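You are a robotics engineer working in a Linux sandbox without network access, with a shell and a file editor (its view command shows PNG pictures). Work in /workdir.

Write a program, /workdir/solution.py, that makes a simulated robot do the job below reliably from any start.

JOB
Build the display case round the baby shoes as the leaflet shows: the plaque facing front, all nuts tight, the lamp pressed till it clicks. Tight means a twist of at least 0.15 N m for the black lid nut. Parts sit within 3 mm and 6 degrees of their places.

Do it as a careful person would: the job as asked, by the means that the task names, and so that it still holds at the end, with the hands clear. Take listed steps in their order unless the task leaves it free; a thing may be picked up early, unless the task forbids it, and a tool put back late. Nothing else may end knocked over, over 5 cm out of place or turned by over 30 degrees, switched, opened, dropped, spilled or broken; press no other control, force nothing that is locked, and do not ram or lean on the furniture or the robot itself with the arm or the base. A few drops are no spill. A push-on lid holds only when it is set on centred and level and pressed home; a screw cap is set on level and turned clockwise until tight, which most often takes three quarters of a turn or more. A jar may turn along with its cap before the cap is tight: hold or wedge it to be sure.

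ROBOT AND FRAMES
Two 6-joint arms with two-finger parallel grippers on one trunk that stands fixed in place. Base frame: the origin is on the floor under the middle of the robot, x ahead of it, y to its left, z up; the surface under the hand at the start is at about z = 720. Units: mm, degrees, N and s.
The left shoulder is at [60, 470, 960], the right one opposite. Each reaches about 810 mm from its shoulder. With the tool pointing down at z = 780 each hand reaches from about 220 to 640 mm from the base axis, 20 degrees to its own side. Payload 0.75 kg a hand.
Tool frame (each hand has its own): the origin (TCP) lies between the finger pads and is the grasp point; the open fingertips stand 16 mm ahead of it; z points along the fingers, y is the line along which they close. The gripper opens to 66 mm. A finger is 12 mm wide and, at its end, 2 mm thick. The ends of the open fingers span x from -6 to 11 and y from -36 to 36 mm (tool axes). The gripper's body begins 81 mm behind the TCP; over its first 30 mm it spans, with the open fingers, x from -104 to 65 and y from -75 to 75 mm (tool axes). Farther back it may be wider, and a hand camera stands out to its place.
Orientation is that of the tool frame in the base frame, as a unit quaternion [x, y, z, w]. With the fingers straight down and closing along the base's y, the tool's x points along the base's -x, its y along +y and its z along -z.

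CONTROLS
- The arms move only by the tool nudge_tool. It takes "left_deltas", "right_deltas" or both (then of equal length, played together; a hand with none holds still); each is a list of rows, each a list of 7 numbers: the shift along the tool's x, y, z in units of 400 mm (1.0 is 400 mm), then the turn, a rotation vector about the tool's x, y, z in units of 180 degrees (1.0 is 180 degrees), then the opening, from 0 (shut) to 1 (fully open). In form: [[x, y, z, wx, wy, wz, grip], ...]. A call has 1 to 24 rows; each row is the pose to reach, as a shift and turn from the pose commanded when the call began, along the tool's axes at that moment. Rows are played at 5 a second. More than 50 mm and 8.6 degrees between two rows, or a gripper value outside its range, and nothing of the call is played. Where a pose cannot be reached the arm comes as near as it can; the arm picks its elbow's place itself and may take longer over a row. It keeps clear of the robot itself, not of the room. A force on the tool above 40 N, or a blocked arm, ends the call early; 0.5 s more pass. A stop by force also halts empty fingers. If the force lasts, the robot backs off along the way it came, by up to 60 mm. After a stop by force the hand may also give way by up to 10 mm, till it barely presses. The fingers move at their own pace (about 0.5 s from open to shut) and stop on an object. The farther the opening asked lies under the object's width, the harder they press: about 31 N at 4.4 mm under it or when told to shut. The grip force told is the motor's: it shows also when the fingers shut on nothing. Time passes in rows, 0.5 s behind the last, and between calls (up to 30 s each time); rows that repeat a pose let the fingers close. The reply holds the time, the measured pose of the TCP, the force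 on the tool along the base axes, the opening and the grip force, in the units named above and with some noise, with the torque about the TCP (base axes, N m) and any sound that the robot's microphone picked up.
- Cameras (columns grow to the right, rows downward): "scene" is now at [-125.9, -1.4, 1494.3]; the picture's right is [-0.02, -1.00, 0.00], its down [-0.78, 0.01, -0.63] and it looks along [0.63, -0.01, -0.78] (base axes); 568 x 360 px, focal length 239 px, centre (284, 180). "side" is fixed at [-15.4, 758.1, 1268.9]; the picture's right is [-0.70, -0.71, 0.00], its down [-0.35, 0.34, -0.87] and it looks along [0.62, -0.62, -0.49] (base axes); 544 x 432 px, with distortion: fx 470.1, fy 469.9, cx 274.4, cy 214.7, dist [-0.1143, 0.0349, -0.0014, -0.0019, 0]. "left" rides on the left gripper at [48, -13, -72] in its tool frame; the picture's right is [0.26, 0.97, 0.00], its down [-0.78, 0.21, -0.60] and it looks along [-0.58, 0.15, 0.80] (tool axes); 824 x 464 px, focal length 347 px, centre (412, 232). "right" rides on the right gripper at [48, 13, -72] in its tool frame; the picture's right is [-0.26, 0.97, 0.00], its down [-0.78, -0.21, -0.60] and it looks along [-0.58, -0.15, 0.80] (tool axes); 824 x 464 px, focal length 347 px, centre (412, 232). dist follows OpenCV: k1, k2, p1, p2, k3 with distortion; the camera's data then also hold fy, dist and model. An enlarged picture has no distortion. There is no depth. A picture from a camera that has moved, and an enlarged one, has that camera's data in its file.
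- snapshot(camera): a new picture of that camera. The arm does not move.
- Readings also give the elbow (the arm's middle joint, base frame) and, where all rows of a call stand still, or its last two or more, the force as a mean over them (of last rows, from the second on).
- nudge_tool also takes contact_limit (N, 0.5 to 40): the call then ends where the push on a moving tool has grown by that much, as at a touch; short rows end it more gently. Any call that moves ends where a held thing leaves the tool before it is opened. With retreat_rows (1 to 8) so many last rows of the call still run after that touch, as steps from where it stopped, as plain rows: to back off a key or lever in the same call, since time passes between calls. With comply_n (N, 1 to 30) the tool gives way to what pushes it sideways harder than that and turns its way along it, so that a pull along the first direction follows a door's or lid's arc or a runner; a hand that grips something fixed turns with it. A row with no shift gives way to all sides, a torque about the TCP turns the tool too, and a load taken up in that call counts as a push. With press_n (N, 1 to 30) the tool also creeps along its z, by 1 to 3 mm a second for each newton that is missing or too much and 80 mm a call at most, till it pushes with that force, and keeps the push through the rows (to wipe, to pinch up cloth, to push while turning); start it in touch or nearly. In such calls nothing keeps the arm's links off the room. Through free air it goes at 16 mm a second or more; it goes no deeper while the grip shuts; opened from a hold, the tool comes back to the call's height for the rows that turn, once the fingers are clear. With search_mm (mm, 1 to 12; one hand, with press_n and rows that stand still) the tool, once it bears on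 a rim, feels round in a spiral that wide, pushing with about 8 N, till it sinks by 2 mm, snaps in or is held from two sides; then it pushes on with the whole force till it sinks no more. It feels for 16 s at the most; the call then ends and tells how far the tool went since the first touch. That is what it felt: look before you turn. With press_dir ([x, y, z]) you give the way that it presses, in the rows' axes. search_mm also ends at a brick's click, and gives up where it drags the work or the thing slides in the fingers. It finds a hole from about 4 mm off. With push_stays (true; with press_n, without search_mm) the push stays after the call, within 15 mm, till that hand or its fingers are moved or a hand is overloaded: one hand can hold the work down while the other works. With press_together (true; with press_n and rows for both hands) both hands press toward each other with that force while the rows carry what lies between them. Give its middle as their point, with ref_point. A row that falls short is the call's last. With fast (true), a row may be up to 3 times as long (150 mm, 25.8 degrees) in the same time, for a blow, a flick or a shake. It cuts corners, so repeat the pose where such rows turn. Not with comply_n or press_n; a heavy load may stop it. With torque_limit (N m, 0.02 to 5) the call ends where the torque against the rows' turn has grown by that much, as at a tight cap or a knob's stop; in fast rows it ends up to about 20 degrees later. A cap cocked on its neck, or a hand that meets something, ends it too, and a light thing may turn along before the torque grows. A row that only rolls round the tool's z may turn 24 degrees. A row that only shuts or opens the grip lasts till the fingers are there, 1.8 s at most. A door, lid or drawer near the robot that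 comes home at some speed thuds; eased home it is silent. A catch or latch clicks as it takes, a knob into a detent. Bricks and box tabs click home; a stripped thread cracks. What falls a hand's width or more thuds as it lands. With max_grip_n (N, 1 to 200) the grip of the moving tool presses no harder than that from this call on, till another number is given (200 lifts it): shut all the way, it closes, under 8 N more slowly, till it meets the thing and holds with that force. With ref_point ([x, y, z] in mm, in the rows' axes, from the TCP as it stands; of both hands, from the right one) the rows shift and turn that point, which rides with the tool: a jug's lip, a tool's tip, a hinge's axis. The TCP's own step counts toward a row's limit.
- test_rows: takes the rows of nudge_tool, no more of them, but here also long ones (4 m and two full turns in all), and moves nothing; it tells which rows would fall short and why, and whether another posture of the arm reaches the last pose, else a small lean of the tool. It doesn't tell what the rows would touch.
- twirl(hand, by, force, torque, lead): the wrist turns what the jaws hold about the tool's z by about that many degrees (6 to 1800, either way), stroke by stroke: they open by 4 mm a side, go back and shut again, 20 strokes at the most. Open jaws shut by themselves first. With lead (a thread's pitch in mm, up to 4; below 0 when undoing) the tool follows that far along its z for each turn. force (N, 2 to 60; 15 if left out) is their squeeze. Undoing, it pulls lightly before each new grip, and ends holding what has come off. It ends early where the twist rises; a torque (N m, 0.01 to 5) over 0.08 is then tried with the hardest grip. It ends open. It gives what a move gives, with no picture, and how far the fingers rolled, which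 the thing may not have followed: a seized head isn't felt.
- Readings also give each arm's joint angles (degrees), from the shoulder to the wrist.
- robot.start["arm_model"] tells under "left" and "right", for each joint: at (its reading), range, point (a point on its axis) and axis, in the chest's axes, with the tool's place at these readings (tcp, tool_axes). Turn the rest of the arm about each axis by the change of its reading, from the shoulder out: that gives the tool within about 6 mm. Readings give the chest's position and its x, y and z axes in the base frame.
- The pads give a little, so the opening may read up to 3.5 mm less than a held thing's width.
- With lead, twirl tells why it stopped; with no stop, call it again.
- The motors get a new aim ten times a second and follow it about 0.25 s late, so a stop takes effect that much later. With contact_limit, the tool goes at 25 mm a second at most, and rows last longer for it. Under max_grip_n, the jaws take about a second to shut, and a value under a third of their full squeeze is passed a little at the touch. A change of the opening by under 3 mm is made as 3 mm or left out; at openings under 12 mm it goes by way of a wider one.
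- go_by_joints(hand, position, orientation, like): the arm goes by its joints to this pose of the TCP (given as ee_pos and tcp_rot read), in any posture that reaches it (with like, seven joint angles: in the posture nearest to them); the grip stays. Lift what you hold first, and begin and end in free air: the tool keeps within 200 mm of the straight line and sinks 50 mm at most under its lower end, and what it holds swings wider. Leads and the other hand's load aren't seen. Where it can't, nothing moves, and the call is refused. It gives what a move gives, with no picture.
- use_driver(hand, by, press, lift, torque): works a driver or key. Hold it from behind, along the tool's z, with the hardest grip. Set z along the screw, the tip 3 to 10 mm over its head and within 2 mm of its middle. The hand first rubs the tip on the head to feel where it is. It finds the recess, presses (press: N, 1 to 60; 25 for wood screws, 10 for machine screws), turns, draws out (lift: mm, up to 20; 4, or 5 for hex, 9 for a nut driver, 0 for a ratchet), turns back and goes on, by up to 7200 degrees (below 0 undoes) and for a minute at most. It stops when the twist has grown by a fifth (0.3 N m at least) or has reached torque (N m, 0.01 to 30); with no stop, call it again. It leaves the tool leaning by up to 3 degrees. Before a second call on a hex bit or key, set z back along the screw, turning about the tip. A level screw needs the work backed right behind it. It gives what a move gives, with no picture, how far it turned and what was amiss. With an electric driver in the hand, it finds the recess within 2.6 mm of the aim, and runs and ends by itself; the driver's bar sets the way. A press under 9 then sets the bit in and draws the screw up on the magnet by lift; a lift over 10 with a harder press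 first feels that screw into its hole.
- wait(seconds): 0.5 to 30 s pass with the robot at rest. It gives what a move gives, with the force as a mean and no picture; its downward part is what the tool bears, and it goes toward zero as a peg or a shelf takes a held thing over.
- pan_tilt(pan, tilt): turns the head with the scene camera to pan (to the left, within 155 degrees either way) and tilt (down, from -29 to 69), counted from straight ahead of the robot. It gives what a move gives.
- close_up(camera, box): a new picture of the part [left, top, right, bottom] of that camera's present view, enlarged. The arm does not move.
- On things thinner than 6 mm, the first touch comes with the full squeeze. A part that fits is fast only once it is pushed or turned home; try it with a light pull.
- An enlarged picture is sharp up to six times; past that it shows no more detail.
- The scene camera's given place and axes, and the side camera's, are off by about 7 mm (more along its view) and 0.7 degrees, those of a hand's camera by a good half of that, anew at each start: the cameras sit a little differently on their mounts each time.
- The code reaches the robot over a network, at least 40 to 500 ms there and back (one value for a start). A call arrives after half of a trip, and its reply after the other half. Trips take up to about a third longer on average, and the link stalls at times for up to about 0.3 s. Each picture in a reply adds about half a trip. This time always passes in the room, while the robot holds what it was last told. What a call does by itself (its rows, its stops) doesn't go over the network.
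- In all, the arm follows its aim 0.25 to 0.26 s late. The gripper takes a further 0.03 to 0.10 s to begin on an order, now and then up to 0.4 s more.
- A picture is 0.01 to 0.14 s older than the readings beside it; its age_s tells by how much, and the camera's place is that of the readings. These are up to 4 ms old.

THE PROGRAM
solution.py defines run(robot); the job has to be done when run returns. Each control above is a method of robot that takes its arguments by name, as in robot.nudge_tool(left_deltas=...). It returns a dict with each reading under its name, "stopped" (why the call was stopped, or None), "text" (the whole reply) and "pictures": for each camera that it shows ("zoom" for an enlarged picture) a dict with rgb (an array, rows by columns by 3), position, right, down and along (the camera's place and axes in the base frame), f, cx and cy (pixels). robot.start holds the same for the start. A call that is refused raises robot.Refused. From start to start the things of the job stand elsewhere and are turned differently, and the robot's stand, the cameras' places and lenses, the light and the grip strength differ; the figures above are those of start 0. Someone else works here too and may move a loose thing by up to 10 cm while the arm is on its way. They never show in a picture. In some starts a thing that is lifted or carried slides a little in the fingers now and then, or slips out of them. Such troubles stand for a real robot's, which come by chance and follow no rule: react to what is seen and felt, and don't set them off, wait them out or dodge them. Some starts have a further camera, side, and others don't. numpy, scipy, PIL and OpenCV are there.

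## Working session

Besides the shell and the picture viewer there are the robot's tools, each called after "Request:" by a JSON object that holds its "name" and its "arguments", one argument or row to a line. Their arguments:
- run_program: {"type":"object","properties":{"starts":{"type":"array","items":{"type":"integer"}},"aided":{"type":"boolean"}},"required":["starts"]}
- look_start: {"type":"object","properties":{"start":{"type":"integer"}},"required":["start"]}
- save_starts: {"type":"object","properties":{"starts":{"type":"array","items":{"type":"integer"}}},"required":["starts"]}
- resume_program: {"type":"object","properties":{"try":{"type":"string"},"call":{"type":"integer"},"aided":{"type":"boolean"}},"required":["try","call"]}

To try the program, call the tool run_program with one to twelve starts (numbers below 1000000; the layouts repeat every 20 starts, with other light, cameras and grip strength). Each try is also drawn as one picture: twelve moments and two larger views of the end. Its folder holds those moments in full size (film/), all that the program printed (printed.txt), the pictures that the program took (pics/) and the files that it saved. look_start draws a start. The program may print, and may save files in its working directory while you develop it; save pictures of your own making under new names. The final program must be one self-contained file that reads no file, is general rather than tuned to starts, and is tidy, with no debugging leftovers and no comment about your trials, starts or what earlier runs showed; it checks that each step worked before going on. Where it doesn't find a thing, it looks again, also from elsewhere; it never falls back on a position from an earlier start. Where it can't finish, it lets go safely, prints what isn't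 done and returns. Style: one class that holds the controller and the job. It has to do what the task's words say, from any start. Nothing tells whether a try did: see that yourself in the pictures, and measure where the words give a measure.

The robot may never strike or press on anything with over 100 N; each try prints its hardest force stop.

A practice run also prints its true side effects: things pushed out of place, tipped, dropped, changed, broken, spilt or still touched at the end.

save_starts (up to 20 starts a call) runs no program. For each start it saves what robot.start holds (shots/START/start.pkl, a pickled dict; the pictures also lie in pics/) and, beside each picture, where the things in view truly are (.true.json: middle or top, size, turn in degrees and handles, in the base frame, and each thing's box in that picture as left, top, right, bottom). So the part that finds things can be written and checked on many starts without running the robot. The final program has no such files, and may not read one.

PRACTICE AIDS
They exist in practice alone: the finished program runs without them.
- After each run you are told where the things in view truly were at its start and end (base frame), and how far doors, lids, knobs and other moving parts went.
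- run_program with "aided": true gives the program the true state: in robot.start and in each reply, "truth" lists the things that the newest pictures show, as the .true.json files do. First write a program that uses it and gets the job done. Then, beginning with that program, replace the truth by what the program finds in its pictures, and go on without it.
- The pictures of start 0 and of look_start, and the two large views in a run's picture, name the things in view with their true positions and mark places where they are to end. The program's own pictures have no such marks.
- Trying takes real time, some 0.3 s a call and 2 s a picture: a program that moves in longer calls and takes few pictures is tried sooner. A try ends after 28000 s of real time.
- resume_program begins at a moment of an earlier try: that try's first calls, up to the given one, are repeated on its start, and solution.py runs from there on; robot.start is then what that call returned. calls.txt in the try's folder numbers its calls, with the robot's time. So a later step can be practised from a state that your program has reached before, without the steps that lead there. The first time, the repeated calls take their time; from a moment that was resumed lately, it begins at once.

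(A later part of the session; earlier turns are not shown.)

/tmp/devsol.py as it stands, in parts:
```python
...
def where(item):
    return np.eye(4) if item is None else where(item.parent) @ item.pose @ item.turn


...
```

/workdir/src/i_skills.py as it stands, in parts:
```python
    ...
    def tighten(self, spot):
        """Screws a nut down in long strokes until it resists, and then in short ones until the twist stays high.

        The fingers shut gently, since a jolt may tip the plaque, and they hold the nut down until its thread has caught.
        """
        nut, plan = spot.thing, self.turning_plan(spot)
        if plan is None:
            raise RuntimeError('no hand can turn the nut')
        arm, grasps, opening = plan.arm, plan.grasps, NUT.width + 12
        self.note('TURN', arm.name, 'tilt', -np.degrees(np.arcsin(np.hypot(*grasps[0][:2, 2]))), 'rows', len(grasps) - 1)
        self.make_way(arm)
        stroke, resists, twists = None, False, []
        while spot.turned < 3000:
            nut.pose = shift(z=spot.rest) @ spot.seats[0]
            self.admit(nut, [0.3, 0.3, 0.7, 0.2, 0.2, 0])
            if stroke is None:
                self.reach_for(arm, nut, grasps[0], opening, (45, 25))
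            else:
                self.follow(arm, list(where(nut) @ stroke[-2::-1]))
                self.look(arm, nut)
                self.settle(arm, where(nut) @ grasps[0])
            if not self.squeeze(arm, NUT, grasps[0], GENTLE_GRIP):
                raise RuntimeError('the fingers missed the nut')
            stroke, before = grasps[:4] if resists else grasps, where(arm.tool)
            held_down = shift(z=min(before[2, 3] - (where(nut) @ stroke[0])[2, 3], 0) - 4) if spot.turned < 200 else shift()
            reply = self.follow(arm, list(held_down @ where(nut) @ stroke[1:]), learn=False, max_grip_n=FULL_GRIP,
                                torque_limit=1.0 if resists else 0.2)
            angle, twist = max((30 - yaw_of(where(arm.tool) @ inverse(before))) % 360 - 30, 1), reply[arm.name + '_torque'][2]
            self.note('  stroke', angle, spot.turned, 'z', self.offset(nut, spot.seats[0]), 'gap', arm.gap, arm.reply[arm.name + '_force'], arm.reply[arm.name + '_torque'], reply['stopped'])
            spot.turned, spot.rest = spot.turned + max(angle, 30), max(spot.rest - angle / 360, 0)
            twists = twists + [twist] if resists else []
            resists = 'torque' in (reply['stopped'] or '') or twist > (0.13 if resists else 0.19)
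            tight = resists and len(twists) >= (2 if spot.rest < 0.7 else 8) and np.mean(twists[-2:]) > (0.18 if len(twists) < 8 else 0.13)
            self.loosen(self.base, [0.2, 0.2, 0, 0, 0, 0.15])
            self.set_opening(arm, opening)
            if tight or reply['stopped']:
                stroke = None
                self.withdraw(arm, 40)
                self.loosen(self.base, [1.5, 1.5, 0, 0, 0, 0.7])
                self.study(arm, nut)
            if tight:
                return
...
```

```bash
cd /workdir && cat src/h_plan.py && cat src/e_parts.py
```

```text
    # ------------------------------------------------------------ choosing hand and grasp

    def strain(self, arm, poses):
        """What speaks against these tool poses: infinite out of the arm's range, more near its end or an earlier failure."""
        shoulder = where(arm.seats[0])[:3, 3]
        flat = poses.reshape(-1, 4, 4)
        joints, stretch = backward(shoulder, flat), np.linalg.norm(wrist_of(flat) - shoulder, axis=1)
        spare = np.minimum(joints - JOINT_RANGES[:, 0], JOINT_RANGES[:, 1] - joints).min(1)
        cost = np.clip((stretch - REACH + 30) / 30, 0, None) ** 2 * 0.6 + np.clip(1 - spare / 12, 0, None) + np.abs(joints[:, 5]) / 600
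        for failed in arm.shunned:
            cost += 2.5 * ((np.linalg.norm(flat[:, :3, 3] - failed[:3, 3], axis=1) < 25)
                           & (np.sum(flat[:, :3, :3] * failed[:3, :3], (1, 2)) > 1 + 2 * np.cos(25 * DEG)))
        return np.where((stretch < REACH) & (spare > 0), cost, np.inf).reshape(poses.shape[:-2])

    def crowding(self, arm, poses, opening, obstacles, own=NOTHING):
        """What speaks against the gripper at these poses; own is a thing that only the fingers may come near.

        The arm keeps clear of the trunk by its readings, so there the pose as it would be read counts too.
        """
        hand, fingers, body = hand_solids(opening, -arm.side), np.inf, np.inf
        for pose in poses:
            solids = apply(pose, hand)
            fingers = min(fingers, clearance(solids[:4], obstacles))
            body = min(body, clearance(solids[4:], np.vstack([obstacles, own])))
            if solids[..., 0].min() < TRUNK[..., 0].max() + 50:
                body = min(body, clearance(apply(forward(arm.shoulder, self.joints_for(arm, pose)), hand), TRUNK))
            if fingers < 0.8 or body < 4:
                return np.inf
        return max(0, 1 - fingers / 7) * 1.5 + (1 - body / 15)

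    def taking(self, arm, thing):
        """The hand's ways to take a thing where it stands: the strain of each grasp, and a function for its crowding."""
        sort, obstacles, at = thing.kind, self.obstacles(thing), where(thing)
        grasps, costs = grasps_of(sort)
        picks, own = self.leaned(arm, at @ grasps) if sort.pane or at[2, 2] < 0.5 else at @ grasps, apply(at, sort.solids)
        leans = np.linalg.norm(picks[:, :3, 2] - (at @ grasps)[:, :3, 2], axis=1) / DEG

        @functools.cache
        def crowding(index):
            poses = [picks[index], picks[index] @ shift(z=-35)]
            return min((self.crowding(arm, poses, opening, obstacles, own) + cost, opening)
                       for opening, cost in ((opening_for(sort, grasps[index]), 0), (span(sort, grasps[index]) + 11, 0.7)))

        return costs + awkwardness(picks) + leans + np.maximum(self.strain(arm, picks), self.strain(arm, shift(z=25) @ picks)), crowding

    def setting(self, arm, thing, spot):
        """The same for setting it down at a place, for each grasp and seat."""
        grasps, costs = grasps_of(thing.kind)
        sets, obstacles = (where(self.base) @ spot.seats) @ grasps[:, None], self.obstacles(thing)
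        known = {}

        def crowding(index, seat):
            pose = sets[index, seat]
            key = tuple(pose.round(2).ravel())
            if key not in known:
                known[key] = self.crowding(arm, [pose, pose @ shift(z=-30)], span(thing.kind, grasps[index]) + 6, obstacles)
            return known[key]

        strain = np.maximum(self.strain(arm, sets), self.strain(arm, shift(z=spot.depth + 12) @ sets))
        return costs[:, None] + awkwardness(sets) + strain, crowding

    def direct_plan(self, arm, thing, spot, limit):
        """The best way for one hand to bring a thing to a place, if it costs less than limit."""
        (take, at_take), (put, at_put), best = self.taking(arm, thing), self.setting(arm, thing, spot), None
        least = take + put.min(1)
        for index in np.argsort(least):
            if least[index] >= limit:
                break
            for seat in np.argsort(put[index]):
                cost = take[index] + at_take(index)[0] + put[index, seat]
                if cost >= limit:
                    break
                cost += at_put(index, seat)
                if cost < limit:
                    limit, best = cost, Record(cost=cost, thing=thing, arm=arm, grasp=grasps_of(thing.kind)[0][index],
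                                               opening=at_take(index)[1], spot=spot, seat=spot.seats[seat], passing=None)
        return best

    def passing_plan(self, giver, taker, thing, spot, limit):
        """The best way to take a thing with one hand and pass it to the other."""
        (take, at_take), (put, at_put) = self.taking(giver, thing), self.setting(taker, thing, spot)
        grasps = grasps_of(thing.kind)[0]
        if min(take) + put.min() + 2 >= limit:
            return None
        take = np.array([cost + at_take(index)[0] if cost < limit else np.inf for index, cost in enumerate(take)])
        for index, seat in np.argwhere(put < limit):
            put[index, seat] += at_put(index, seat)
        bodies = grasps[:, :3, 3] - 110 * grasps[:, :3, 2]
        total = np.where(np.linalg.norm(bodies[:, None] - bodies, axis=2) > 125, take[:, None] + put.min(1) + 2, np.inf)
        middle = frame(-np.mean(thing.kind.holds, 0))
        meetings = np.array([shift(x, y, 905) @ spin(Z, yaw) @ spin(Y, pitch) @ middle for x in (330, 380) for y in (-70, 0, 70)
                             for yaw in (-110, -90, -70, 70, 90, 110) for pitch in (-20, 0, 20)])
        for first, second in zip(*np.unravel_index(np.argsort(total, axis=None)[:6000], total.shape)):
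            if total[first, second] >= limit:
                break
            giving, taking = ([apply(grasp @ shift(z=-back), hand_solids(opening_for(thing.kind, grasp), -arm.side)) for back in (0, 40)]
                              for grasp, arm in ((grasps[first], giver), (grasps[second], taker)))
            if clearance(giving[0], np.vstack(taking)) > 12 and clearance(giving[1], taking[0]) > 12:
                strain = sum(self.strain(arm, meetings @ grasps[index] @ shift(z=-back))
                             for index, arm in ((first, giver), (second, taker)) for back in (0, 60))
                strain += np.abs(meetings[:, 2, 0])
                if np.isfinite(strain.min()):
                    passing = Record(arm=taker, grasp=grasps[second], meeting=meetings[strain.argmin()])
                    return Record(cost=total[first, second], thing=thing, arm=giver, grasp=grasps[first], opening=at_take(first)[1],
                                  spot=spot, seat=spot.seats[put[second].argmin()], passing=passing)
        return None

    def free_spots(self, thing):
        """Level places with room for a thing and the fingers: on the mat and, for a small thing, on the base or the lid."""
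        size, base, obstacles = np.ptp(thing.kind.solids, axis=(0, 1)), where(self.base), self.obstacles(thing)
        spots = [(where(self.mat) @ shift(x, y) @ spin(Z, -90), 48) for x in range(-120, 121, 24) for y in range(-384, 385, 24)]
        if thing.kind.tumbles and self.placed(LID):
            spots += [(base @ shift(x, y, ROOF), 40) for x in (-22, 22) for y in (-62, 62)]
        if thing.kind.tumbles and not self.placed(POST):
            spots += [(base @ shift(x, -104), 10) for x in (-10, 10, 30)]
        return [pose for pose, margin in spots if clearance(apply(pose, block((*size[:2] + margin, 10), low=3)), obstacles) > 0]

    def resting_place(self, sort, pose, *mouths):
        pose = inverse(where(self.base)) @ pose
        return place(sort, *pose[:3, 3], yaw_of(pose), *mouths)

    def relay_plan(self, giver, taker, thing, spot, limit):
        """The best way to set a thing down where the other hand can fetch it."""
        if self.taking(giver, thing)[0].min() + self.setting(taker, thing, spot)[0].min() + 2.5 >= limit:
            return None
        poses = sorted(self.free_spots(thing), key=lambda pose: max(np.linalg.norm(pose[:3, 3] - arm.shoulder) for arm in self.arms))
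        home, best = thing.pose, None
        near, far = poses[:3] + poses[4:9:2], poses[12::8]
        for pose, yaw in itertools.product(near + far, range(0, thing.kind.period or 1, 30)):
            if best is not None and any(pose is other for other in far):
                break
            thing.pose = pose @ spin(Z, yaw)
            onward = self.direct_plan(taker, thing, spot, limit - 2.5)
            thing.pose = home
            if onward is not None:
                rest, left = self.resting_place(thing.kind, pose @ spin(Z, yaw)), limit - 2.5 - onward.cost
                first = self.direct_plan(giver, thing, rest, left)
                if first is None and best is None and thing.kind is PLAQUE:
                    first = self.passing_plan(giver, self.other(giver), thing, rest, left)
                if first is not None:
                    first.cost += 2.5 + onward.cost
                    limit, best = first.cost, first
        return best

    def plan(self, things, spot):
        """The best way to get one of these things to a place, or None. Either end of a lying post may become its top."""
        ways, best = [(self.direct_plan, [arm]) for arm in self.arms], None
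        ways += [(self.passing_plan, arms) for arms in itertools.permutations(self.arms) if not spot.kind.tumbles]
        ways += [(self.relay_plan, arms) for arms in itertools.product(self.arms, repeat=2) if spot.kind.tumbles or spot.kind.topples]
        for (planner, arms), thing in itertools.product(ways, things):
            home, either_way = thing.pose, thing.kind is POST and thing.pose[2, 2] < 0.5
            for thing.pose in (home, home @ shift(z=POST.height) @ spin(Y, 180)) if either_way else (home,):
                if found := planner(*arms, thing, spot, 25.0 if best is None else best.cost):
                    best, found.pose = found, thing.pose
            thing.pose = home
        if best is not None:
            best.thing.pose = best.pose
        return best

    def walled_in(self, thing):
        """Whether no hand could take a loose thing once the case stands."""
        self.stands.append(apply(where(self.base), CASE))
        ways = [self.taking(arm, thing) for arm in self.arms]
        self.stands.pop()
        return not any(np.isfinite(crowding(index)[0]) for costs, crowding in ways for index in np.flatnonzero(np.isfinite(costs)))

    def escape_plan(self, thing):
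        """The best way to move a thing to a free spot well away from the base."""
        case, best = apply(where(self.base), CASE), None
        poses = [pose for pose in self.free_spots(thing) if pose[0, 3] > 250 and clearance(apply(pose, thing.kind.solids), case, 45) >= 45]
        for pose, arm in itertools.product(sorted(poses, key=lambda pose: np.linalg.norm(pose[:2, 3] - case.mean(1)[0, :2]))[:8], self.arms):
            best = self.direct_plan(arm, thing, self.resting_place(thing.kind, pose), 25.0 if best is None else best.cost) or best
        return best

    def turning_plan(self, spot):
        """The hand, and its grasps round a nut from first to last, for a long clockwise stroke with little tilt."""
        at, obstacles, best = where(self.base) @ spot.seats[0], self.obstacles(spot.thing), None
        for tilt, arm in itertools.product(sorted(range(-50, 51, 5), key=abs), self.arms):
            if best is not None and best.worth > 7.5 * STROKE_ROWS - 1.5 * abs(tilt):
                break
            grasps = np.array([grasp_at((0, 0, 8.5), turn, tilt) for turn in np.arange(0, -360, -7.5)])
            poses = at @ grasps
            costs = np.maximum(self.strain(arm, poses), self.strain(arm, shift(z=20) @ poses))
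            for index in np.flatnonzero(np.isfinite(costs)):
                costs[index] += self.crowding(arm, [poses[index]], NUT.width + 12, obstacles)
            rolls = backward(arm.shoulder, poses)[:, 5]
            for first in np.flatnonzero(np.isfinite(costs)):
                run = (first + np.arange(STROKE_ROWS + 1)) % len(poses)
                run = run[np.cumprod(np.isfinite(costs[run]) & (np.abs(np.diff(rolls[run], prepend=rolls[first])) < 30)) > 0]
                worth = 7.5 * (len(run) - 1) - 1.5 * abs(tilt) - 10 * costs[run].mean()
                if len(run) > 3 and (best is None or worth > best.worth):
                    best = Record(worth=worth, arm=arm, grasps=grasps[run])
        return best

    def vantage(self, arms, points, sides, worker=None):
        """The hand and pose from which these points are best seen, as nearly as may be from one of these sides, or None.

        It keeps away from the arm worker and from the room under it.
        """
        obstacles, best, limit = self.obstacles(), None, 12.0
        busy = NOTHING if worker is None else self.arm_solids(worker, True)
        screens = np.vstack([self.obstacles(worker and worker.held, opaque=True), busy])
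        busy = np.vstack([busy - depth * Z for depth in (0, 55, 110)])
        options = np.array(list(itertools.product(range(0, 360, 15), range(-15, 61, 15), (230, 290, 350))))
        for arm in arms:
            lens, ray = arm.camera.pose[:3, 3], arm.camera.pose[:3, :3] @ unit([0, -0.3, 1])
            poses = np.array([frame(points.mean(0)) @ spin(Z, yaw) @ spin(Y, -tilt) @ DOWN @ frame(-lens - distance * ray)
                              for yaw, tilt, distance in options])
            costs = self.strain(arm, poses) + options[:, 2] / 200 + 6 * (1 + np.min(poses[:, :3, :3] @ ray @ unit(sides).T, 1))
            if worker is not None:
                costs[(wrist_of(poses)[:, 1] - wrist_of(where(worker.tool))[1]) * arm.side < 80] = np.inf
            for index in np.argsort(costs):
                if costs[index] >= limit:
                    break
                hand, eye = apply(poses[index], hand_solids(OPEN, -arm.side)), apply(poses[index], lens)
                cost = costs[index] + 4 * hidden(points - eye, screens - eye).mean()
                if cost < limit and clearance(hand, obstacles, 30) >= 30 and clearance(hand, busy, 45) >= 45:
                    limit, best = cost, Record(arm=arm, pose=poses[index])
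        return best


# ---------------------------------------------------------------- the kit

TABLE, MAT_HEIGHT, BASE_HEIGHT, MAT_SIZE = 720.0, 10.0, 22.0, np.array([291.0, 829.5])
RODS = [(70, -105), (70, 105), (-70, -105), (-70, 105)]
ROD_TOP, POST_TOP, LID_THICKNESS, RING_TOP = 92.0, 76.5, 5.0, 17.0
ROOF = POST_TOP + LID_THICKNESS
MIRROR = np.array([1, -1, 1])


def kind(name, model, solids, period, grain=2.5, **more):
    """A kind of thing. Its frame lies in the middle of its foot, and it looks the same after a turn by period.

    It is searched for by its mark and known by its portrait, which includes the stand that it is delivered in;
    raised is its foot's height over the mat there, and faint the least contrast of its edges.
    A fit has to match better than sure to find it, and better than good to follow it.
    holds are the points where the pads may take it, turns and tilts the hand's directions, width what the pads then span.
    feet are the points that have to find an opening, within play. In there it may lean by about rocks, and is seated below snug.
    One that tumbles is small enough to stand anywhere, and after a fall it may be tipped by the angles topples.
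    """
    solids = np.vstack(solids)
    usual = dict(portrait=model, mark=model, stand_solids=NOTHING, raised=0.0, faint=4.0, good=0.45, sure=0.58, clear=False,
                 pane=False, tumbles=False, topples=(), turns=(0, 180), tilts=range(-55, 56, 5), grasps=None,
                 feet=[(0, 0, 0)], play=0.7, rocks=1.0, snug=3.0)
    return Record(name=name, model=model, solids=solids, period=period, grain=grain, height=solids[..., 2].max(initial=0),
                  **{**usual, **more})


def base_kind():
    """The base's frame lies in the middle of its top. Its hollows are kept by their middles, since parts come to cover them."""
    side = np.array([[0, -45.0], [17.1, -33.6], [24.1, -16.2], [27.05, 10.9], [20.1, 75.6], [15.6, 86.2], [0, 96.7]])
    sole = np.vstack([side, side[-2:0:-1] * [-1, 1]])
    hollows = {(x, 26): rim(sole + [x, 0], 0, DARK) for x in (32, -32)}
    hollows[28, -71], hollows[-36, -71] = rim(rectangle(25.6, 25.6, 28, -71), 0), rim(rectangle(5.2, 41.2, -36, -71), 0, BRIGHT)
    body = [prism(rectangle(170, 240), -BASE_HEIGHT, 0, REDDISH)[:8]]
    for x, y in RODS:
        hollows[x, y] = np.vstack([rim(rectangle(21.2, 21.2, x, y), 0), prism(circle(2.7, x, y), 5, 76)[48:]])
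        body.append(prism(circle(3, x, y), 79, 90)[48:])
    solids = [block((170, 240, BASE_HEIGHT), low=-BASE_HEIGHT)] + [block((3.5, 3.5, ROD_TOP), x, y) for x, y in RODS]
    return kind('base', np.vstack(body + list(hollows.values())), solids, 360, 6.0, raised=BASE_HEIGHT, body=body, hollows=hollows)


def shoe_kind():
    skin = np.array([[-64, 0, 10], [-62, 11, 12], [-51, 18.5, 13], [-23, 19.3, 9], [25.7, 23.8, 11], [41, 22.1, 12],
                     [53.5, 17.2, 13], [62.3, 8.8, 16], [65.1, 0, 16.5], [-63.1, 0, 45.5], [-59.7, 8.2, 45.2], [-50, 15, 39.4],
                     [-24.7, 15.8, 37.4], [-8.5, 14.3, 40.7], [39, 18.5, 23.6], [54.3, 10.8, 23.6]])
    collar = np.array([[-14.8, 0, 44.6], [-11.9, 10.1, 43.3], [-23.1, 12.8, 37.8], [-36.1, 13.2, 35.4], [-49.1, 11.2, 40.5],
                       [-56.9, 6, 44.4], [-59.5, 0, 45]])
    badge = np.array([[-15.5, 19.1, 12.9], [9, 21.6, 13.6], [14.3, 20.7, 25.6], [16.8, 15.1, 33.1], [-7, 14.7, 41.2],
                      [-14.1, 19.7, 20.5], [-15.5, 19.1, 12.9]])
    outward = unit([0, 1, 0.3])
    model = [rounded(np.vstack([skin, skin[skin[:, 1] > 0] * MIRROR]), BRIGHT),
             border(np.vstack([collar, (collar * MIRROR)[-2::-1]]), Z, DARK),
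             border(badge[::-1], outward, DARK), border(badge * MIRROR, outward * MIRROR, DARK)]
    solids = [block((128, 45, 23)), wedge((-64, 40, -21, 21, 23), (-63, -5, -14, 14, 45))]
    return kind('shoe', np.vstack(model), solids, 360, 4.0, holds=[(x, 0, 14) for x in (0, -15, 15, -30, 30, -42, 42)], width=43.0, good=0.35,
                feet=[(60, 0, 0), (-60, 0, 0)], play=1.5, snug=0.9)


def post_kind():
    quarter = np.array([(10, 2.75), (10, 10), (2.75, 10), (2.75, 5.8), (-2.75, 5.8)])
    outline = np.vstack([quarter @ np.linalg.matrix_power([[0, 1], [-1, 0]], k) for k in range(4)])
    model = [prism(outline, 0, 81, weight=2.5)[:20], rim(circle(3.6, sides=12), 81, BRIGHT, 2.5), prism(rectangle(20, 20), 0, 81)[4:]]
    for out in (X, Y, -X, -Y):
        for across in (2.75, -2.75):
            ends = 10 * out + across * np.cross(Z, out) + np.outer([0, 81], Z)
            model.append(border(ends[::int(np.sign(across))], out, DARK))
    return kind('post', np.vstack(model), [block((20, 20, 81))], 90, 2.0, holds=[(0, 0, 55), (0, 0, 70)],
                turns=range(0, 360, 45), tilts=range(-55, 91, 5), width=20.0, topples=(90, 68))


def pane_kind(name, length, tone=None):
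    """A clear pane is searched for by its rack, the other one by its tone. Seen edge on, a pane shows its profile."""
    blocks, outline = [(x, y) for y in (-6, 6) for x in (-45, 45)], rectangle(length, 4)
    if tone is None:
        rack = np.vstack([prism(rectangle(13, 8, x, y), 0, 17, YELLOWISH)[:4] for x, y in blocks])
        model, profile = (prism(outline, 0, 75, ANY, shows, crease=ANY) for shows in (TINTED, ALWAYS))
        looks = dict(grain=3.0, portrait=np.vstack([profile, rack]), mark=rack, faint=2.0, good=0.3, clear=True)
    else:
        model = profile = prism(outline, 0, 75, crease=ANY)
        looks = dict(grain=5.0, **dict.fromkeys(('mark', 'portrait'), prism(outline, 0, 75, tone, crease=ANY)))
    holds = [(x, 0, z) for z in (57, 66) for x in (0, -15, 15, -30, 30, -45, 45, -60, 60) if abs(x) < length / 2 - 15]
    return kind(name, model, [block((length, 4, 75))], 180, pane=True, profile=profile, holds=holds, width=4.0, snug=4.5,
                stand_solids=np.vstack([block((13, 8, 17), x, y) for x, y in blocks]), **looks)


def lid_kind():
    ring = [prism(circle(23.9, sides=32), LID_THICKNESS, RING_TOP, BRIGHT, weight=2.0)[:32],
            rim(circle(19.4, sides=32), RING_TOP, BRIGHT, 2.0)]
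    plate = [prism(rectangle(170, 240), 0, LID_THICKNESS, ANY, ALWAYS, crease=ANY)[:8]]
    holes = [patch(circle(4.2, x, y, 12), z, ANY) for x, y in RODS for z in (0, LID_THICKNESS)]
    rests = np.vstack([block((124, 15, 12), 0, y, -12) for y in (-70, 70)])
    return kind('lid', np.vstack(ring + plate + holes), [block((170, 240, LID_THICKNESS)), block((40, 40, RING_TOP))], 180, 2.0,
                faint=2.0, clear=True, good=0.3, raised=12.0, stand_solids=rests, mark=np.vstack(ring),
                holds=[(0, 0, 12.5)], turns=range(0, 360, 15), width=47.8, tilts=range(-35, 36, 5),
                feet=[(x, y, 0) for x, y in RODS], play=1.1)


def nut_kind():
    """Seen from straight above, the nut's top may shine as bright as the mat."""
    body, bore = prism(circle(10.87), 0, 11, DARK), circle(3.2, sides=12)
    model, portrait = [prism(circle(10.87), 0, 11)[:24], body[24:], rim(bore, 11, BRIGHT, 2.5)], np.vstack([body, rim(bore, 11, BRIGHT)])
    return kind('nut', np.vstack(model), [block((19, 19, 11))], 0, portrait=portrait, mark=portrait, faint=2.5, good=0.43, sure=0.78,
                holds=[(0, 0, 7.5)], turns=range(0, 360, 15), width=21.5, tumbles=True, topples=(90,))


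BASE, SHOE, POST, LID, NUT = base_kind(), shoe_kind(), post_kind(), lid_kind(), nut_kind()
MAT = kind('mat', patch(rectangle(*MAT_SIZE), 0, -YELLOWISH), [block((*MAT_SIZE, MAT_HEIGHT), low=-MAT_HEIGHT)], 180, good=0.3)
SHORT_PANE, LONG_PANE, PANEL = pane_kind('short pane', 127), pane_kind('long pane', 197), pane_kind('green panel', 197, GREENISH)
IN_STAND = np.vstack([prism(rectangle(40, 4), 8, 32, YELLOWISH), prism(rectangle(54, 24), 0, 8, YELLOWISH)[:8]])
PLAQUE = kind('plaque', prism(rectangle(40, 4), 0, 32, YELLOWISH), [block((40, 4, 32))], 360, 2.0, portrait=IN_STAND, mark=IN_STAND,
              stand_solids=block((54, 24, 8)), holds=[(x, 0, 21) for x in (0, -10, 10)], width=4.0, topples=(90,), rocks=4.0)
CUBE = kind('cube', prism(rectangle(23.7, 23.7), 0, 23.9, REDDISH), [block((24, 24, 24))], 90, holds=[(0, 0, 17)],
            turns=range(0, 360, 90), width=24.0, tumbles=True)
LAMP = kind('lamp', np.vstack([prism(circle(19.2), 0, 21, BRIGHT), patch(circle(6, sides=12), 23.3, DARK, 2.0)]),
            [block((34, 34, 23.3))], 0, 3.0, holds=[(0, 0, 17)], turns=np.arange(0, 360, 7.5), width=38.2, good=0.4, sure=0.72,
            tumbles=True, topples=(90,))
KIT = [(SHOE, 2), (PANEL, 1), (LID, 1), (POST, 4), (LONG_PANE, 1), (SHORT_PANE, 2), (PLAQUE, 1), (LAMP, 1), (NUT, 4), (CUBE, 1)]
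TABLE_TOP = block((2000, 3000, 30), 1190, low=TABLE - 30)
TRUNK = np.vstack([block((336, 1200, 333), low=500)] + [block((150, 150, 500), 60, y, 500) for y in (470, -470)])
CASE = block((170, 240, ROOF))
LEAFLET = wedge((171, 366, -240, 400, -8), (296, 366, -240, 400, 262))


def place(sort, x, y, z, yaw, *mouths, proud=0.0):
    """Where a part belongs in the base's frame; at the heights mouths over that seat it has to find an opening.

    It stands proud of the seat until it is screwed or pressed home; rest is what is left of that.
    """
    seats = np.array([shift(x, y, z) @ spin(Z, yaw + turn) for turn in range(0, 360, sort.period or 15)])
    return Record(kind=sort, seats=seats, mouths=mouths, depth=max(mouths, default=0), proud=proud, rest=proud, turned=0.0,
                  guides=[], thing=None, done=False)


def leaflet_steps():
    """The places to be filled, step by step; a place's guides are those whose parts form its opening."""
    posts = [place(POST, x, y, -5.2, 0, ROD_TOP + 3.2, 4.3) for x, y in RODS]
    panes = [place(sort, x, y, 0, yaw, POST_TOP) for sort, x, y, yaw in
             ((PANEL, 70, 0, 90), (SHORT_PANE, 0, 105, 0), (SHORT_PANE, 0, -105, 0), (LONG_PANE, -70, 0, 90))]
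    for pane in panes:
        pane.guides = sorted(posts, key=lambda post: np.linalg.norm(post.seats[0, :2, 3] - pane.seats[0, :2, 3]))[:2]
    lid, nuts = place(LID, 0, 0, POST_TOP, 0, ROD_TOP - POST_TOP), [place(NUT, x, y, ROOF, 0, ROD_TOP - ROOF, proud=4) for x, y in RODS]
    lamp = place(LAMP, 0, 0, ROOF, 0, RING_TOP - LID_THICKNESS, proud=3)
    lamp.guides = [lid]
    return [[place(SHOE, x, 26, -3, -90, 4) for x in (32, -32)],
            [place(CUBE, 28, -71, -8, 0, 8), place(PLAQUE, -36, -71, -8, -90, 8)],
            posts, panes, [lid], nuts, [lamp]]


def lowest(sort, pose):
    """The height of the lowest point of a thing at this pose."""
    return apply(pose, np.vstack([*sort.solids, sort.model[:, :3]]))[:, 2].min()


def grasp_at(hold, turn, tilt):
    """The tool's pose with the pads on this point; a tilted hand holds a little higher, to keep its tips off the floor."""
    rise = 5.3 * np.cos(tilt * DEG) + 6.5 * np.sin(abs(tilt) * DEG) - 5.3
    return frame(np.asarray(hold) + rise * Z) @ spin(Z, turn) @ spin(Y, -tilt) @ DOWN @ frame(-PAD)


def spare_grasps(sort):
    """Grasps for what lies awkwardly: a hemmed-in shoe with the hand leaned aside, and the fallen plaque by its edges."""
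    if sort is SHOE:
        return [grasp_at((x, 0, 15), turn, tilt) @ frame(PAD) @ spin(X, lean) @ frame(-PAD)
                for x in (0, -25, 25) for turn in sort.turns for tilt in range(-40, 41, 10) for lean in (-13, -7, 7, 13)]
    return [spin(X, 90 * side) @ grasp_at((0, 20 * side, 4.8), turn, tilt)
            for side in (1, -1) for turn in (90, 270) for tilt in sort.tilts if sort is PLAQUE]


def grasps_of(sort):
    """The tool poses, in the thing's frame, at which the hand may take it, and what speaks against each."""
    if sort.grasps is None:
        choices, spare = list(itertools.product(np.array(sort.holds, float), sort.turns, sort.tilts)), spare_grasps(sort)
        costs = [np.sum((hold - sort.holds[0]) ** 2) / 1400 + (sort is POST and turn % 90 > 0 or sort.pane and hold[2] > 60)
                 for hold, turn, _ in choices]
        sort.grasps = np.array([grasp_at(*choice) for choice in choices] + spare), np.array(costs + [4.0] * len(spare))
    return sort.grasps


def span(sort, grasp):
    """What the pads span at a grasp."""
    return 40.0 if sort is PLAQUE and abs(grasp[0, 1]) > 0.5 else sort.width


def opening_for(sort, grasp):
    return min(span(sort, grasp) + 20, OPEN)


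def awkwardness(poses):
    """What speaks against a tilted hand, the more so if its camera is underneath."""
    tilt, dip = np.arccos(np.clip(-poses[..., 2, 2], -1, 1)) / DEG, np.arcsin(np.clip(-poses[..., 2, 0], 0, 1)) / DEG
    return (tilt / 40) ** 2 + dip / 80


def least_gap(sort):
    """The least opening that the fingers read with such a thing between them."""
    return max(sort.width * 0.75 - 3.5, 0.8)
```

```bash
cd /workdir && python3 - <<'EOF'
p='src/i_skills.py'
s=open(p).read()
old_doc='''        """Screws a nut down in long strokes until it resists, and then in short ones until the twist stays high.

        The fingers shut gently, since a jolt may tip the plaque, and they hold the nut down until its thread has caught.
        """'''
new_doc='''        """Screws a nut down in long strokes until it resists, and then in short ones until several end with a firm twist.

        The short strokes differ in length, since the twist comes and goes as the pads slide over the nut's facets.
        The fingers shut gently, since a jolt may tip the plaque, and they hold the nut down until its thread has caught.
        """'''
assert old_doc in s
s=s.replace(old_doc,new_doc)
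s=s.replace("stroke, resists, twists = None, False, []","stroke, firm = None, []")
s=s.replace("""            stroke, before = grasps[:4] if resists else grasps, where(arm.tool)
""","""            nearly = any(firm[-4:]) or spot.turned > 1600
            stroke, before = grasps[:5 + len(firm) % 4] if nearly else grasps, where(arm.tool)
""")
s=s.replace("torque_limit=1.0 if resists else 0.2)","torque_limit=1.0 if nearly else 0.2)")
old='''            twists = twists + [twist] if resists else []
            resists = 'torque' in (reply['stopped'] or '') or twist > (0.13 if resists else 0.19)
            tight = resists and len(twists) >= (2 if spot.rest < 0.7 else 8) and np.mean(twists[-2:]) > (0.18 if len(twists) < 8 else 0.13)
'''
new='''            firm.append('torque' in (reply['stopped'] or '') or twist > 0.2)
            tight = sum(firm[-9:]) >= 3 and spot.rest < 0.7
'''
assert old in s
s=s.replace(old,new)
open(p,'w').write(s)
EOF
grep -n "stroke" runs/031_start35[2-5]/log.txt | grep "  stroke" | cut -c1-170 | head -90
```

```text
runs/031_start352/log.txt:943:[682 t712]   stroke 104.69 0.0 z [ 0.2  0.   4.1  0.  -0.  -0. ] gap 20.8 [-5.4, -9.3, 3.1] [0.08, 0.07, 0.06] None
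runs/031_start352/log.txt:949:[688 t723]   stroke 105.23 104.69 z [ 0.  -0.1  3.3 -0.   0.  -0. ] gap 20.8 [-7.5, -11.0, 2.6] [0.05, -0.05, 0.04] None
runs/031_start352/log.txt:955:[693 t733]   stroke 105.05 209.92 z [ 0.1 -0.1  3.1 -0.  -0.  -0. ] gap 20.8 [-6.0, -9.8, 0.9] [0.15, 0.06, 0.05] None
runs/031_start352/log.txt:961:[698 t744]   stroke 105.38 314.97 z [ 0.  -0.1  2.8 -0.   0.   0. ] gap 20.8 [-6.5, -9.9, 0.7] [0.13, 0.08, 0.05] None
runs/031_start352/log.txt:967:[703 t755]   stroke 105.36 420.35 z [ 0.1 -0.1  2.4 -0.   0.  -0. ] gap 20.4 [-5.1, -9.1, 0.8] [0.09, -0.01, 0.06] None
runs/031_start352/log.txt:973:[708 t765]   stroke 106.06 525.7 z [ 0.1 -0.1  2.2 -0.  -0.  -0. ] gap 20.0 [-5.8, -10.0, 0.8] [0.05, 0.0, 0.1] None
runs/031_start352/log.txt:979:[713 t776]   stroke 105.7 631.76 z [ 0.  -0.1  1.9 -0.   0.  -0. ] gap 20.0 [-6.0, -9.3, 1.5] [0.06, -0.03, 0.1] None
runs/031_start352/log.txt:985:[718 t786]   stroke 105.56 737.46 z [ 0.  -0.1  1.6 -0.   0.  -0. ] gap 20.0 [-5.8, -10.0, 0.3] [0.15, 0.03, 0.1] None
runs/031_start352/log.txt:991:[723 t797]   stroke 105.91 843.02 z [-0.  -0.1  1.3 -0.  -0.  -0. ] gap 20.0 [-5.8, -10.5, 0.5] [0.19, -0.1, 0.12] None
runs/031_start352/log.txt:997:[728 t808]   stroke 105.4 948.93 z [-0.  -0.1  1.1 -0.   0.  -0. ] gap 20.0 [-6.9, -11.1, 1.4] [0.14, -0.02, 0.06] None
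runs/031_start352/log.txt:1003:[733 t819]   stroke 105.47 1054.34 z [ 0.  -0.1  0.7 -0.   0.  -0. ] gap 20.0 [-4.3, -10.0, -0.1] [0.05, 0.09, 0.08] None
runs/031_start352/log.txt:1009:[738 t829]   stroke 106.01 1159.81 z [-0.  -0.1  0.4 -0.   0.   0. ] gap 20.0 [-4.8, -9.9, 0.8] [0.08, 0.07, 0.09] None
runs/031_start352/log.txt:1015:[743 t839]   stroke 106.31 1265.81 z [-0.  -0.1  0.2 -0.   0.  -0. ] gap 20.0 [-7.4, -11.0, 2.8] [0.03, -0.03, 0.07] None
runs/031_start352/log.txt:1021:[748 t850]   stroke 106.0 1372.12 z [ 0.  -0.1 -0.2 -0.  -0.   0. ] gap 19.6 [2.3, 0.5, 0.9] [-0.04, 0.06, 0.07] None
runs/031_start352/log.txt:1028:[753 t858]   stroke 17.49 1478.12 z [-0.  -0.1 -0.3 -0.   0.  -0. ] gap 20.0 [-5.8, -3.2, -1.4] [0.01, -0.04, -0.08] stopped in row 3 (righ
runs/031_start352/log.txt:1046:[766 t870]   stroke 21.76 1508.12 z [0.1 0.  0.2 0.  0.  0. ] gap 20.8 [9.4, 6.3, -0.8] [0.02, 0.08, 0.3] None
runs/031_start352/log.txt:1052:[771 t875]   stroke 21.78 1538.12 z [ 0.  -0.1 -0.3 -0.   0.   0. ] gap 20.8 [10.2, 7.0, -1.8] [0.07, 0.11, 0.38] None
runs/031_start352/log.txt:1096:[809 t920]   stroke 149.98 0.0 z [ 0.1  0.1  4.3  0.1 -0.  -0. ] gap 20.4 [5.9, -2.9, 4.3] [0.16, 0.22, 0.09] None
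runs/031_start352/log.txt:1100:[815 t933]   stroke 149.74 149.98 z [ 0.1  0.   3.7 -0.   0.   0. ] gap 20.0 [2.4, -3.1, 3.3] [0.05, -0.04, 0.09] None
runs/031_start352/log.txt:1104:[820 t945]   stroke 149.77 299.72 z [ 0.1  0.   3.3 -0.   0.   0. ] gap 20.0 [8.3, -5.8, -0.1] [-0.04, -0.02, 0.07] None
runs/031_start352/log.txt:1108:[825 t957]   stroke 149.7 449.49 z [ 0.1  0.   3.  -0.  -0.   0. ] gap 20.4 [8.2, -3.5, 0.1] [0.08, 0.1, 0.06] None
runs/031_start352/log.txt:1112:[830 t970]   stroke 150.09 599.19 z [ 0.1  0.   2.6 -0.   0.  -0. ] gap 20.8 [6.4, -3.5, -0.4] [0.08, 0.16, 0.02] None
runs/031_start352/log.txt:1116:[835 t983]   stroke 149.58 749.28 z [ 0.1 -0.   2.1  0.  -0.   0. ] gap 20.8 [8.2, -5.2, -0.8] [0.17, 0.26, 0.09] None
runs/031_start352/log.txt:1120:[840 t997]   stroke 149.96 898.86 z [ 0.1 -0.   1.7  0.  -0.  -0. ] gap 20.8 [7.6, -5.6, -0.3] [0.15, 0.22, 0.08] None
runs/031_start352/log.txt:1124:[845 t1009]   stroke 150.12 1048.82 z [0.1 0.  1.3 0.  0.  0. ] gap 20.0 [8.1, -4.2, -0.2] [0.12, 0.05, 0.05] None
runs/031_start352/log.txt:1128:[850 t1022]   stroke 149.41 1198.94 z [ 0.1  0.   0.9  0.  -0.   0. ] gap 20.0 [6.8, -4.5, 0.0] [-0.01, -0.09, 0.09] None
runs/031_start352/log.txt:1133:[855 t1035]   stroke 118.24 1348.36 z [ 0.1  0.   0.5  0.  -0.   0. ] gap 20.0 [3.4, -2.2, 1.6] [0.08, 0.04, -0.25] stopped in row 17 (left
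runs/031_start352/log.txt:1145:[868 t1049]   stroke 21.39 1466.6 z [ 0.1  0.1  0.2  0.1  0.  -0. ] gap 20.0 [-6.1, 2.7, -1.9] [-0.01, -0.03, 0.47] None
runs/031_start352/log.txt:1149:[874 t1055]   stroke 21.89 1496.6 z [0.1 0.  0.2 0.  0.  0. ] gap 20.4 [-8.1, 3.6, 0.3] [-0.06, -0.09, 0.4] None
runs/031_start352/log.txt:1191:[916 t1107]   stroke 149.81 0.0 z [-0.1 -0.1  4.   0.   0.   0. ] gap 20.8 [2.1, 3.5, 3.0] [0.14, -0.14, 0.1] None
runs/031_start352/log.txt:1195:[924 t1124]   stroke 149.34 149.81 z [-0.1 -0.   3.7 -0.  -0.  -0. ] gap 20.8 [4.2, 7.6, 1.4] [-0.08, 0.0, 0.09] None
runs/031_start352/log.txt:1199:[930 t1140]   stroke 150.49 299.15 z [-0.1 -0.1  3.1  0.  -0.   0. ] gap 20.0 [3.7, 5.7, -2.7] [0.22, -0.17, 0.09] None
runs/031_start352/log.txt:1203:[935 t1153]   stroke 149.64 449.64 z [-0.  -0.   2.7 -0.  -0.1 -0. ] gap 20.0 [0.2, 1.8, -0.9] [0.09, -0.15, 0.09] None
runs/031_start352/log.txt:1207:[940 t1165]   stroke 150.45 599.28 z [-0.1 -0.1  2.3  0.  -0.   0. ] gap 20.4 [7.1, 8.7, 0.7] [0.09, 0.08, 0.11] None
runs/031_start352/log.txt:1211:[945 t1179]   stroke 150.39 749.73 z [-0.1 -0.   2.   0.1  0.  -0. ] gap 20.8 [3.9, 5.4, 0.7] [0.29, -0.08, 0.02] None
runs/031_start352/log.txt:1215:[950 t1193]   stroke 149.75 900.11 z [-0.  -0.   1.5  0.  -0.   0. ] gap 20.8 [1.8, 3.0, -0.2] [0.23, -0.11, 0.11] None
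runs/031_start352/log.txt:1219:[955 t1206]   stroke 149.74 1049.87 z [-0.1 -0.   1.1  0.1  0.   0. ] gap 20.8 [6.7, 9.1, -0.2] [-0.12, -0.08, 0.11] None
runs/031_start352/log.txt:1223:[960 t1220]   stroke 149.98 1199.61 z [-0.1 -0.1  0.7  0.   0.   0. ] gap 20.0 [3.2, 5.3, 0.1] [-0.02, 0.05, 0.09] None
runs/031_start352/log.txt:1228:[965 t1234]   stroke 124.76 1349.59 z [-0.1 -0.1  0.3  0.   0.  -0. ] gap 20.0 [-0.1, -0.2, 0.6] [-0.06, 0.0, -0.23] stopped in row 18 (rig
runs/031_start352/log.txt:1242:[978 t1249]   stroke 21.35 1474.35 z [-0.1 -0.  -0.   0.   0.   0. ] gap 20.0 [-5.4, -9.0, -1.3] [0.05, -0.13, 0.44] None
runs/031_start352/log.txt:1246:[983 t1255]   stroke 21.55 1504.35 z [ 0. -0. -0.  0. -0. -0.] gap 20.4 [-5.5, -9.0, -0.3] [0.1, -0.05, 0.39] None
runs/031_start352/log.txt:1287:[1024 t1301]   stroke 149.74 0.0 z [-0.3  0.5  4.6  0.  -0.   0. ] gap 20.4 [2.1, -2.3, 0.8] [0.03, 0.09, 0.09] None
runs/031_start352/log.txt:1291:[1029 t1314]   stroke 150.02 149.74 z [-0.1  0.3  4.3 -0.1  0.  -0. ] gap 20.0 [0.6, -1.6, 1.0] [-0.13, 0.09, 0.13] None
runs/031_start352/log.txt:1295:[1034 t1327]   stroke 150.05 299.76 z [-0.1  0.3  3.7 -0.1  0.  -0. ] gap 20.0 [3.0, -2.8, -0.3] [-0.11, -0.01, 0.03] None
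runs/031_start352/log.txt:1299:[1039 t1339]   stroke 150.26 449.81 z [-0.1  0.3  3.3  0.  -0.   0. ] gap 20.4 [4.5, -5.2, -0.2] [-0.01, -0.03, 0.05] None
runs/031_start352/log.txt:1303:[1044 t1351]   stroke 149.88 600.07 z [-0.1  0.2  2.7 -0.  -0.   0. ] gap 20.8 [6.4, -5.7, -0.3] [0.01, 0.21, 0.1] None
runs/031_start352/log.txt:1307:[1049 t1364]   stroke 150.17 749.95 z [-0.1  0.3  2.6 -0.  -0.  -0. ] gap 20.8 [3.9, -4.0, -0.2] [-0.03, 0.13, 0.09] None
runs/031_start352/log.txt:1311:[1054 t1376]   stroke 150.13 900.12 z [-0.1  0.2  1.9 -0.  -0.   0. ] gap 20.8 [4.6, -4.1, -0.4] [-0.02, -0.16, 0.04] None
runs/031_start352/log.txt:1315:[1059 t1388]   stroke 150.4 1050.25 z [-0.1  0.2  1.5  0.  -0.   0. ] gap 20.0 [3.4, -5.0, -0.8] [0.03, -0.03, 0.05] None
runs/031_start352/log.txt:1319:[1064 t1402]   stroke 150.35 1200.64 z [-0.1  0.2  1.2  0.  -0.  -0. ] gap 20.0 [4.6, -5.3, -0.3] [0.0, 0.01, 0.08] None
runs/031_start352/log.txt:1324:[1069 t1414]   stroke 125.07 1350.99 z [-0.1  0.2  0.5  0.  -0.   0. ] gap 20.0 [1.1, -0.5, 0.5] [0.11, 0.09, -0.18] stopped in row 19 (lef
runs/031_start352/log.txt:1339:[1082 t1429]   stroke 21.68 1476.06 z [-0.2  0.3  0.3  0.1 -0.   0. ] gap 20.4 [-3.3, 2.0, -1.4] [0.08, 0.03, 0.44] None
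runs/031_start352/log.txt:1343:[1087 t1434]   stroke 21.42 1506.06 z [-0.1  0.1  0.2 -0.   0.  -0. ] gap 20.4 [-3.7, 2.9, -0.1] [-0.1, -0.04, 0.41] None
runs/031_start353/log.txt:1009:[704 t798]   stroke 149.82 0.0 z [-0.1 -0.1  3.8  0.   0.   0. ] gap 20.5 [4.8, 2.7, 2.3] [0.01, -0.07, 0.09] None
runs/031_start353/log.txt:1016:[709 t810]   stroke 150.12 149.82 z [-0.1 -0.   3.5 -0.  -0.  -0. ] gap 20.8 [5.0, 3.3, 1.5] [0.04, -0.15, 0.09] None
runs/031_start353/log.txt:1023:[714 t824]   stroke 150.35 299.94 z [-0.1 -0.   3.1 -0.   0.  -0. ] gap 20.8 [2.8, 2.2, 0.0] [0.1, -0.03, 0.07] None
runs/031_start353/log.txt:1030:[720 t838]   stroke 150.02 450.29 z [-0.1 -0.1  2.6 -0.   0.  -0. ] gap 20.5 [5.3, 2.8, 0.1] [0.01, -0.17, 0.11] None
runs/031_start353/log.txt:1037:[725 t851]   stroke 150.23 600.31 z [-0.1 -0.   2.3 -0.   0.  -0. ] gap 20.1 [4.5, 2.1, -0.4] [0.28, -0.11, 0.08] None
runs/031_start353/log.txt:1043:[730 t865]   stroke 150.49 750.54 z [-0.1 -0.1  1.8 -0.   0.  -0. ] gap 20.1 [7.4, 4.9, -0.3] [0.01, 0.1, 0.1] None
runs/031_start353/log.txt:1050:[735 t878]   stroke 150.01 901.03 z [-0.1 -0.   1.4 -0.   0.  -0. ] gap 20.8 [3.0, 0.5, 0.0] [0.04, -0.17, 0.1] None
runs/031_start353/log.txt:1056:[740 t891]   stroke 150.5 1051.04 z [-0.1 -0.1  1.  -0.   0.  -0. ] gap 20.8 [5.4, 3.6, -0.1] [-0.23, 0.17, 0.15] None
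runs/031_start353/log.txt:1062:[745 t905]   stroke 151.02 1201.54 z [-0.1 -0.1  0.6  0.   0.  -0. ] gap 20.8 [3.0, 2.3, -0.8] [0.01, 0.03, 0.09] None
runs/031_start353/log.txt:1069:[750 t918]   stroke 102.79 1352.56 z [-0.1 -0.   0.2  0.  -0.   0. ] gap 20.1 [-2.3, -2.3, 0.3] [0.03, -0.11, -0.17] stopped in row 16 (rig
runs/031_start353/log.txt:1088:[763 t933]   stroke 21.47 1455.35 z [-0.1 -0.1 -0.3  0.1  0.   0. ] gap 20.8 [-3.5, -3.2, -0.3] [-0.01, 0.08, 0.25] None
runs/031_start353/log.txt:1095:[768 t939]   stroke 21.8 1485.35 z [-0. -0. -0.  0. -0. -0.] gap 20.8 [-1.8, -3.5, 0.2] [-0.01, 0.11, 0.36] None
runs/031_start353/log.txt:1139:[807 t990]   stroke 149.59 0.0 z [ 0.1  0.1  4.4 -0.  -0.   0. ] gap 20.1 [-10.9, 10.9, 4.4] [-0.02, -0.13, 0.11] None
runs/031_start353/log.txt:1143:[812 t1004]   stroke 149.63 149.59 z [ 0.   0.1  3.7 -0.   0.   0. ] gap 20.1 [-10.1, 10.9, 3.6] [0.1, 0.11, 0.13] None
runs/031_start353/log.txt:1147:[817 t1017]   stroke 150.15 299.22 z [ 0.1  0.1  3.5  0.  -0.   0. ] gap 20.1 [-8.9, 8.0, -0.2] [-0.03, 0.07, 0.1] None
runs/031_start353/log.txt:1151:[822 t1031]   stroke 150.21 449.37 z [ 0.   0.1  3.   0.  -0.   0. ] gap 20.5 [-6.4, 5.1, -0.3] [-0.03, -0.13, 0.09] None
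runs/031_start353/log.txt:1155:[827 t1044]   stroke 149.94 599.58 z [ 0.1  0.1  2.6 -0.1  0.1 -0. ] gap 20.8 [-8.3, 7.3, -0.7] [0.08, -0.05, 0.08] None
runs/031_start353/log.txt:1159:[832 t1058]   stroke 150.22 749.52 z [ 0.   0.1  2.2 -0.   0.1  0. ] gap 20.8 [-8.0, 8.0, -0.2] [0.02, 0.14, 0.13] None
runs/031_start353/log.txt:1163:[837 t1071]   stroke 150.18 899.74 z [-0.   0.1  1.6 -0.1  0.1  0. ] gap 20.8 [-8.2, 6.6, 0.5] [0.17, 0.04, 0.1] None
runs/031_start353/log.txt:1167:[842 t1085]   stroke 150.26 1049.92 z [ 0.   0.1  1.3 -0.   0.  -0. ] gap 20.1 [-8.0, 6.3, -1.3] [0.07, 0.01, 0.07] None
runs/031_start353/log.txt:1171:[847 t1099]   stroke 149.99 1200.18 z [ 0.1  0.1  1.1  0.  -0.1 -0. ] gap 20.1 [-10.0, 9.1, -0.1] [-0.13, -0.27, 0.07] None
runs/031_start353/log.txt:1176:[852 t1112]   stroke 120.88 1350.17 z [ 0.   0.1  0.5  0.  -0.  -0. ] gap 20.1 [4.3, -3.7, 2.9] [0.06, 0.08, -0.32] stopped in row 17 (left
runs/031_start353/log.txt:1190:[865 t1128]   stroke 21.7 1471.04 z [ 0.1  0.1  0.3  0.1 -0.   0. ] gap 20.1 [8.9, -10.3, -0.2] [0.1, 0.05, 0.45] None
runs/031_start353/log.txt:1194:[870 t1134]   stroke 20.87 1501.04 z [ 0.   0.1  0.3  0.  -0.   0. ] gap 20.1 [6.5, -8.5, 1.5] [0.02, 0.07, 0.43] None
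runs/031_start353/log.txt:1230:[910 t1198]   stroke 149.15 0.0 z [-0.2 -0.1  4.  -0.   0.   0. ] gap 20.8 [1.3, 1.0, 2.9] [-0.05, -0.06, 0.1] None
runs/031_start353/log.txt:1234:[915 t1211]   stroke 150.13 149.15 z [-0.1 -0.1  3.4 -0.  -0.   0. ] gap 20.8 [2.4, 2.2, 3.0] [-0.33, 0.15, 0.11] None
runs/031_start353/log.txt:1238:[920 t1226]   stroke 149.77 299.28 z [-0.1 -0.2  2.9 -0.  -0.  -0. ] gap 20.1 [3.2, 4.1, 0.9] [-0.04, -0.1, 0.09] None
runs/031_start353/log.txt:1242:[925 t1239]   stroke 150.38 449.04 z [-0.1 -0.1  2.6 -0.  -0.  -0. ] gap 20.1 [2.3, 2.6, 0.2] [0.23, -0.09, 0.03] None
runs/031_start353/log.txt:1246:[930 t1252]   stroke 149.99 599.42 z [-0.1 -0.1  2.2  0.  -0.  -0. ] gap 20.1 [2.7, 2.6, -0.2] [0.18, -0.09, 0.1] None
runs/031_start353/log.txt:1250:[935 t1266]   stroke 150.42 749.41 z [-0.1 -0.1  1.8 -0.  -0.   0. ] gap 20.8 [5.2, 3.8, 0.4] [0.01, -0.04, 0.14] None
runs/031_start353/log.txt:1254:[940 t1279]   stroke 150.46 899.83 z [-0.1 -0.1  1.4 -0.  -0.   0. ] gap 20.8 [3.0, 3.4, 0.1] [0.22, -0.21, 0.11] None
runs/031_start353/log.txt:1258:[945 t1293]   stroke 150.33 1050.29 z [-0.1 -0.1  0.9  0.   0.   0. ] gap 20.8 [3.3, 3.8, 1.2] [0.3, -0.07, 0.06] None
runs/031_start353/log.txt:1262:[950 t1306]   stroke 150.06 1200.62 z [-0.1 -0.1  0.6 -0.   0.   0. ] gap 20.1 [4.0, 5.4, 1.0] [-0.2, 0.18, 0.13] None
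runs/031_start353/log.txt:1267:[955 t1320]   stroke 110.73 1350.68 z [-0.1 -0.1 -0.   0.   0.  -0. ] gap 20.1 [-0.6, 0.2, -0.2] [-0.1, 0.02, -0.27] stopped in row 17 (rig
runs/031_start353/log.txt:1281:[968 t1336]   stroke 21.34 1461.41 z [-0.1 -0.1  0.   0.   0.   0. ] gap 20.8 [-0.9, -2.2, 0.3] [-0.09, 0.06, 0.44] None
runs/031_start353/log.txt:1285:[973 t1341]   stroke 21.06 1491.41 z [-0.1 -0.1 -0.1  0.  -0.   0. ] gap 20.8 [-2.2, -4.1, 0.6] [0.06, -0.07, 0.42] None
runs/031_start353/log.txt:1339:[1011 t1388]   stroke 149.4 0.0 z [-0.2  0.3  3.9  0.  -0.   0. ] gap 20.8 [3.3, -4.7, 2.0] [0.19, 0.24, 0.12] None
```

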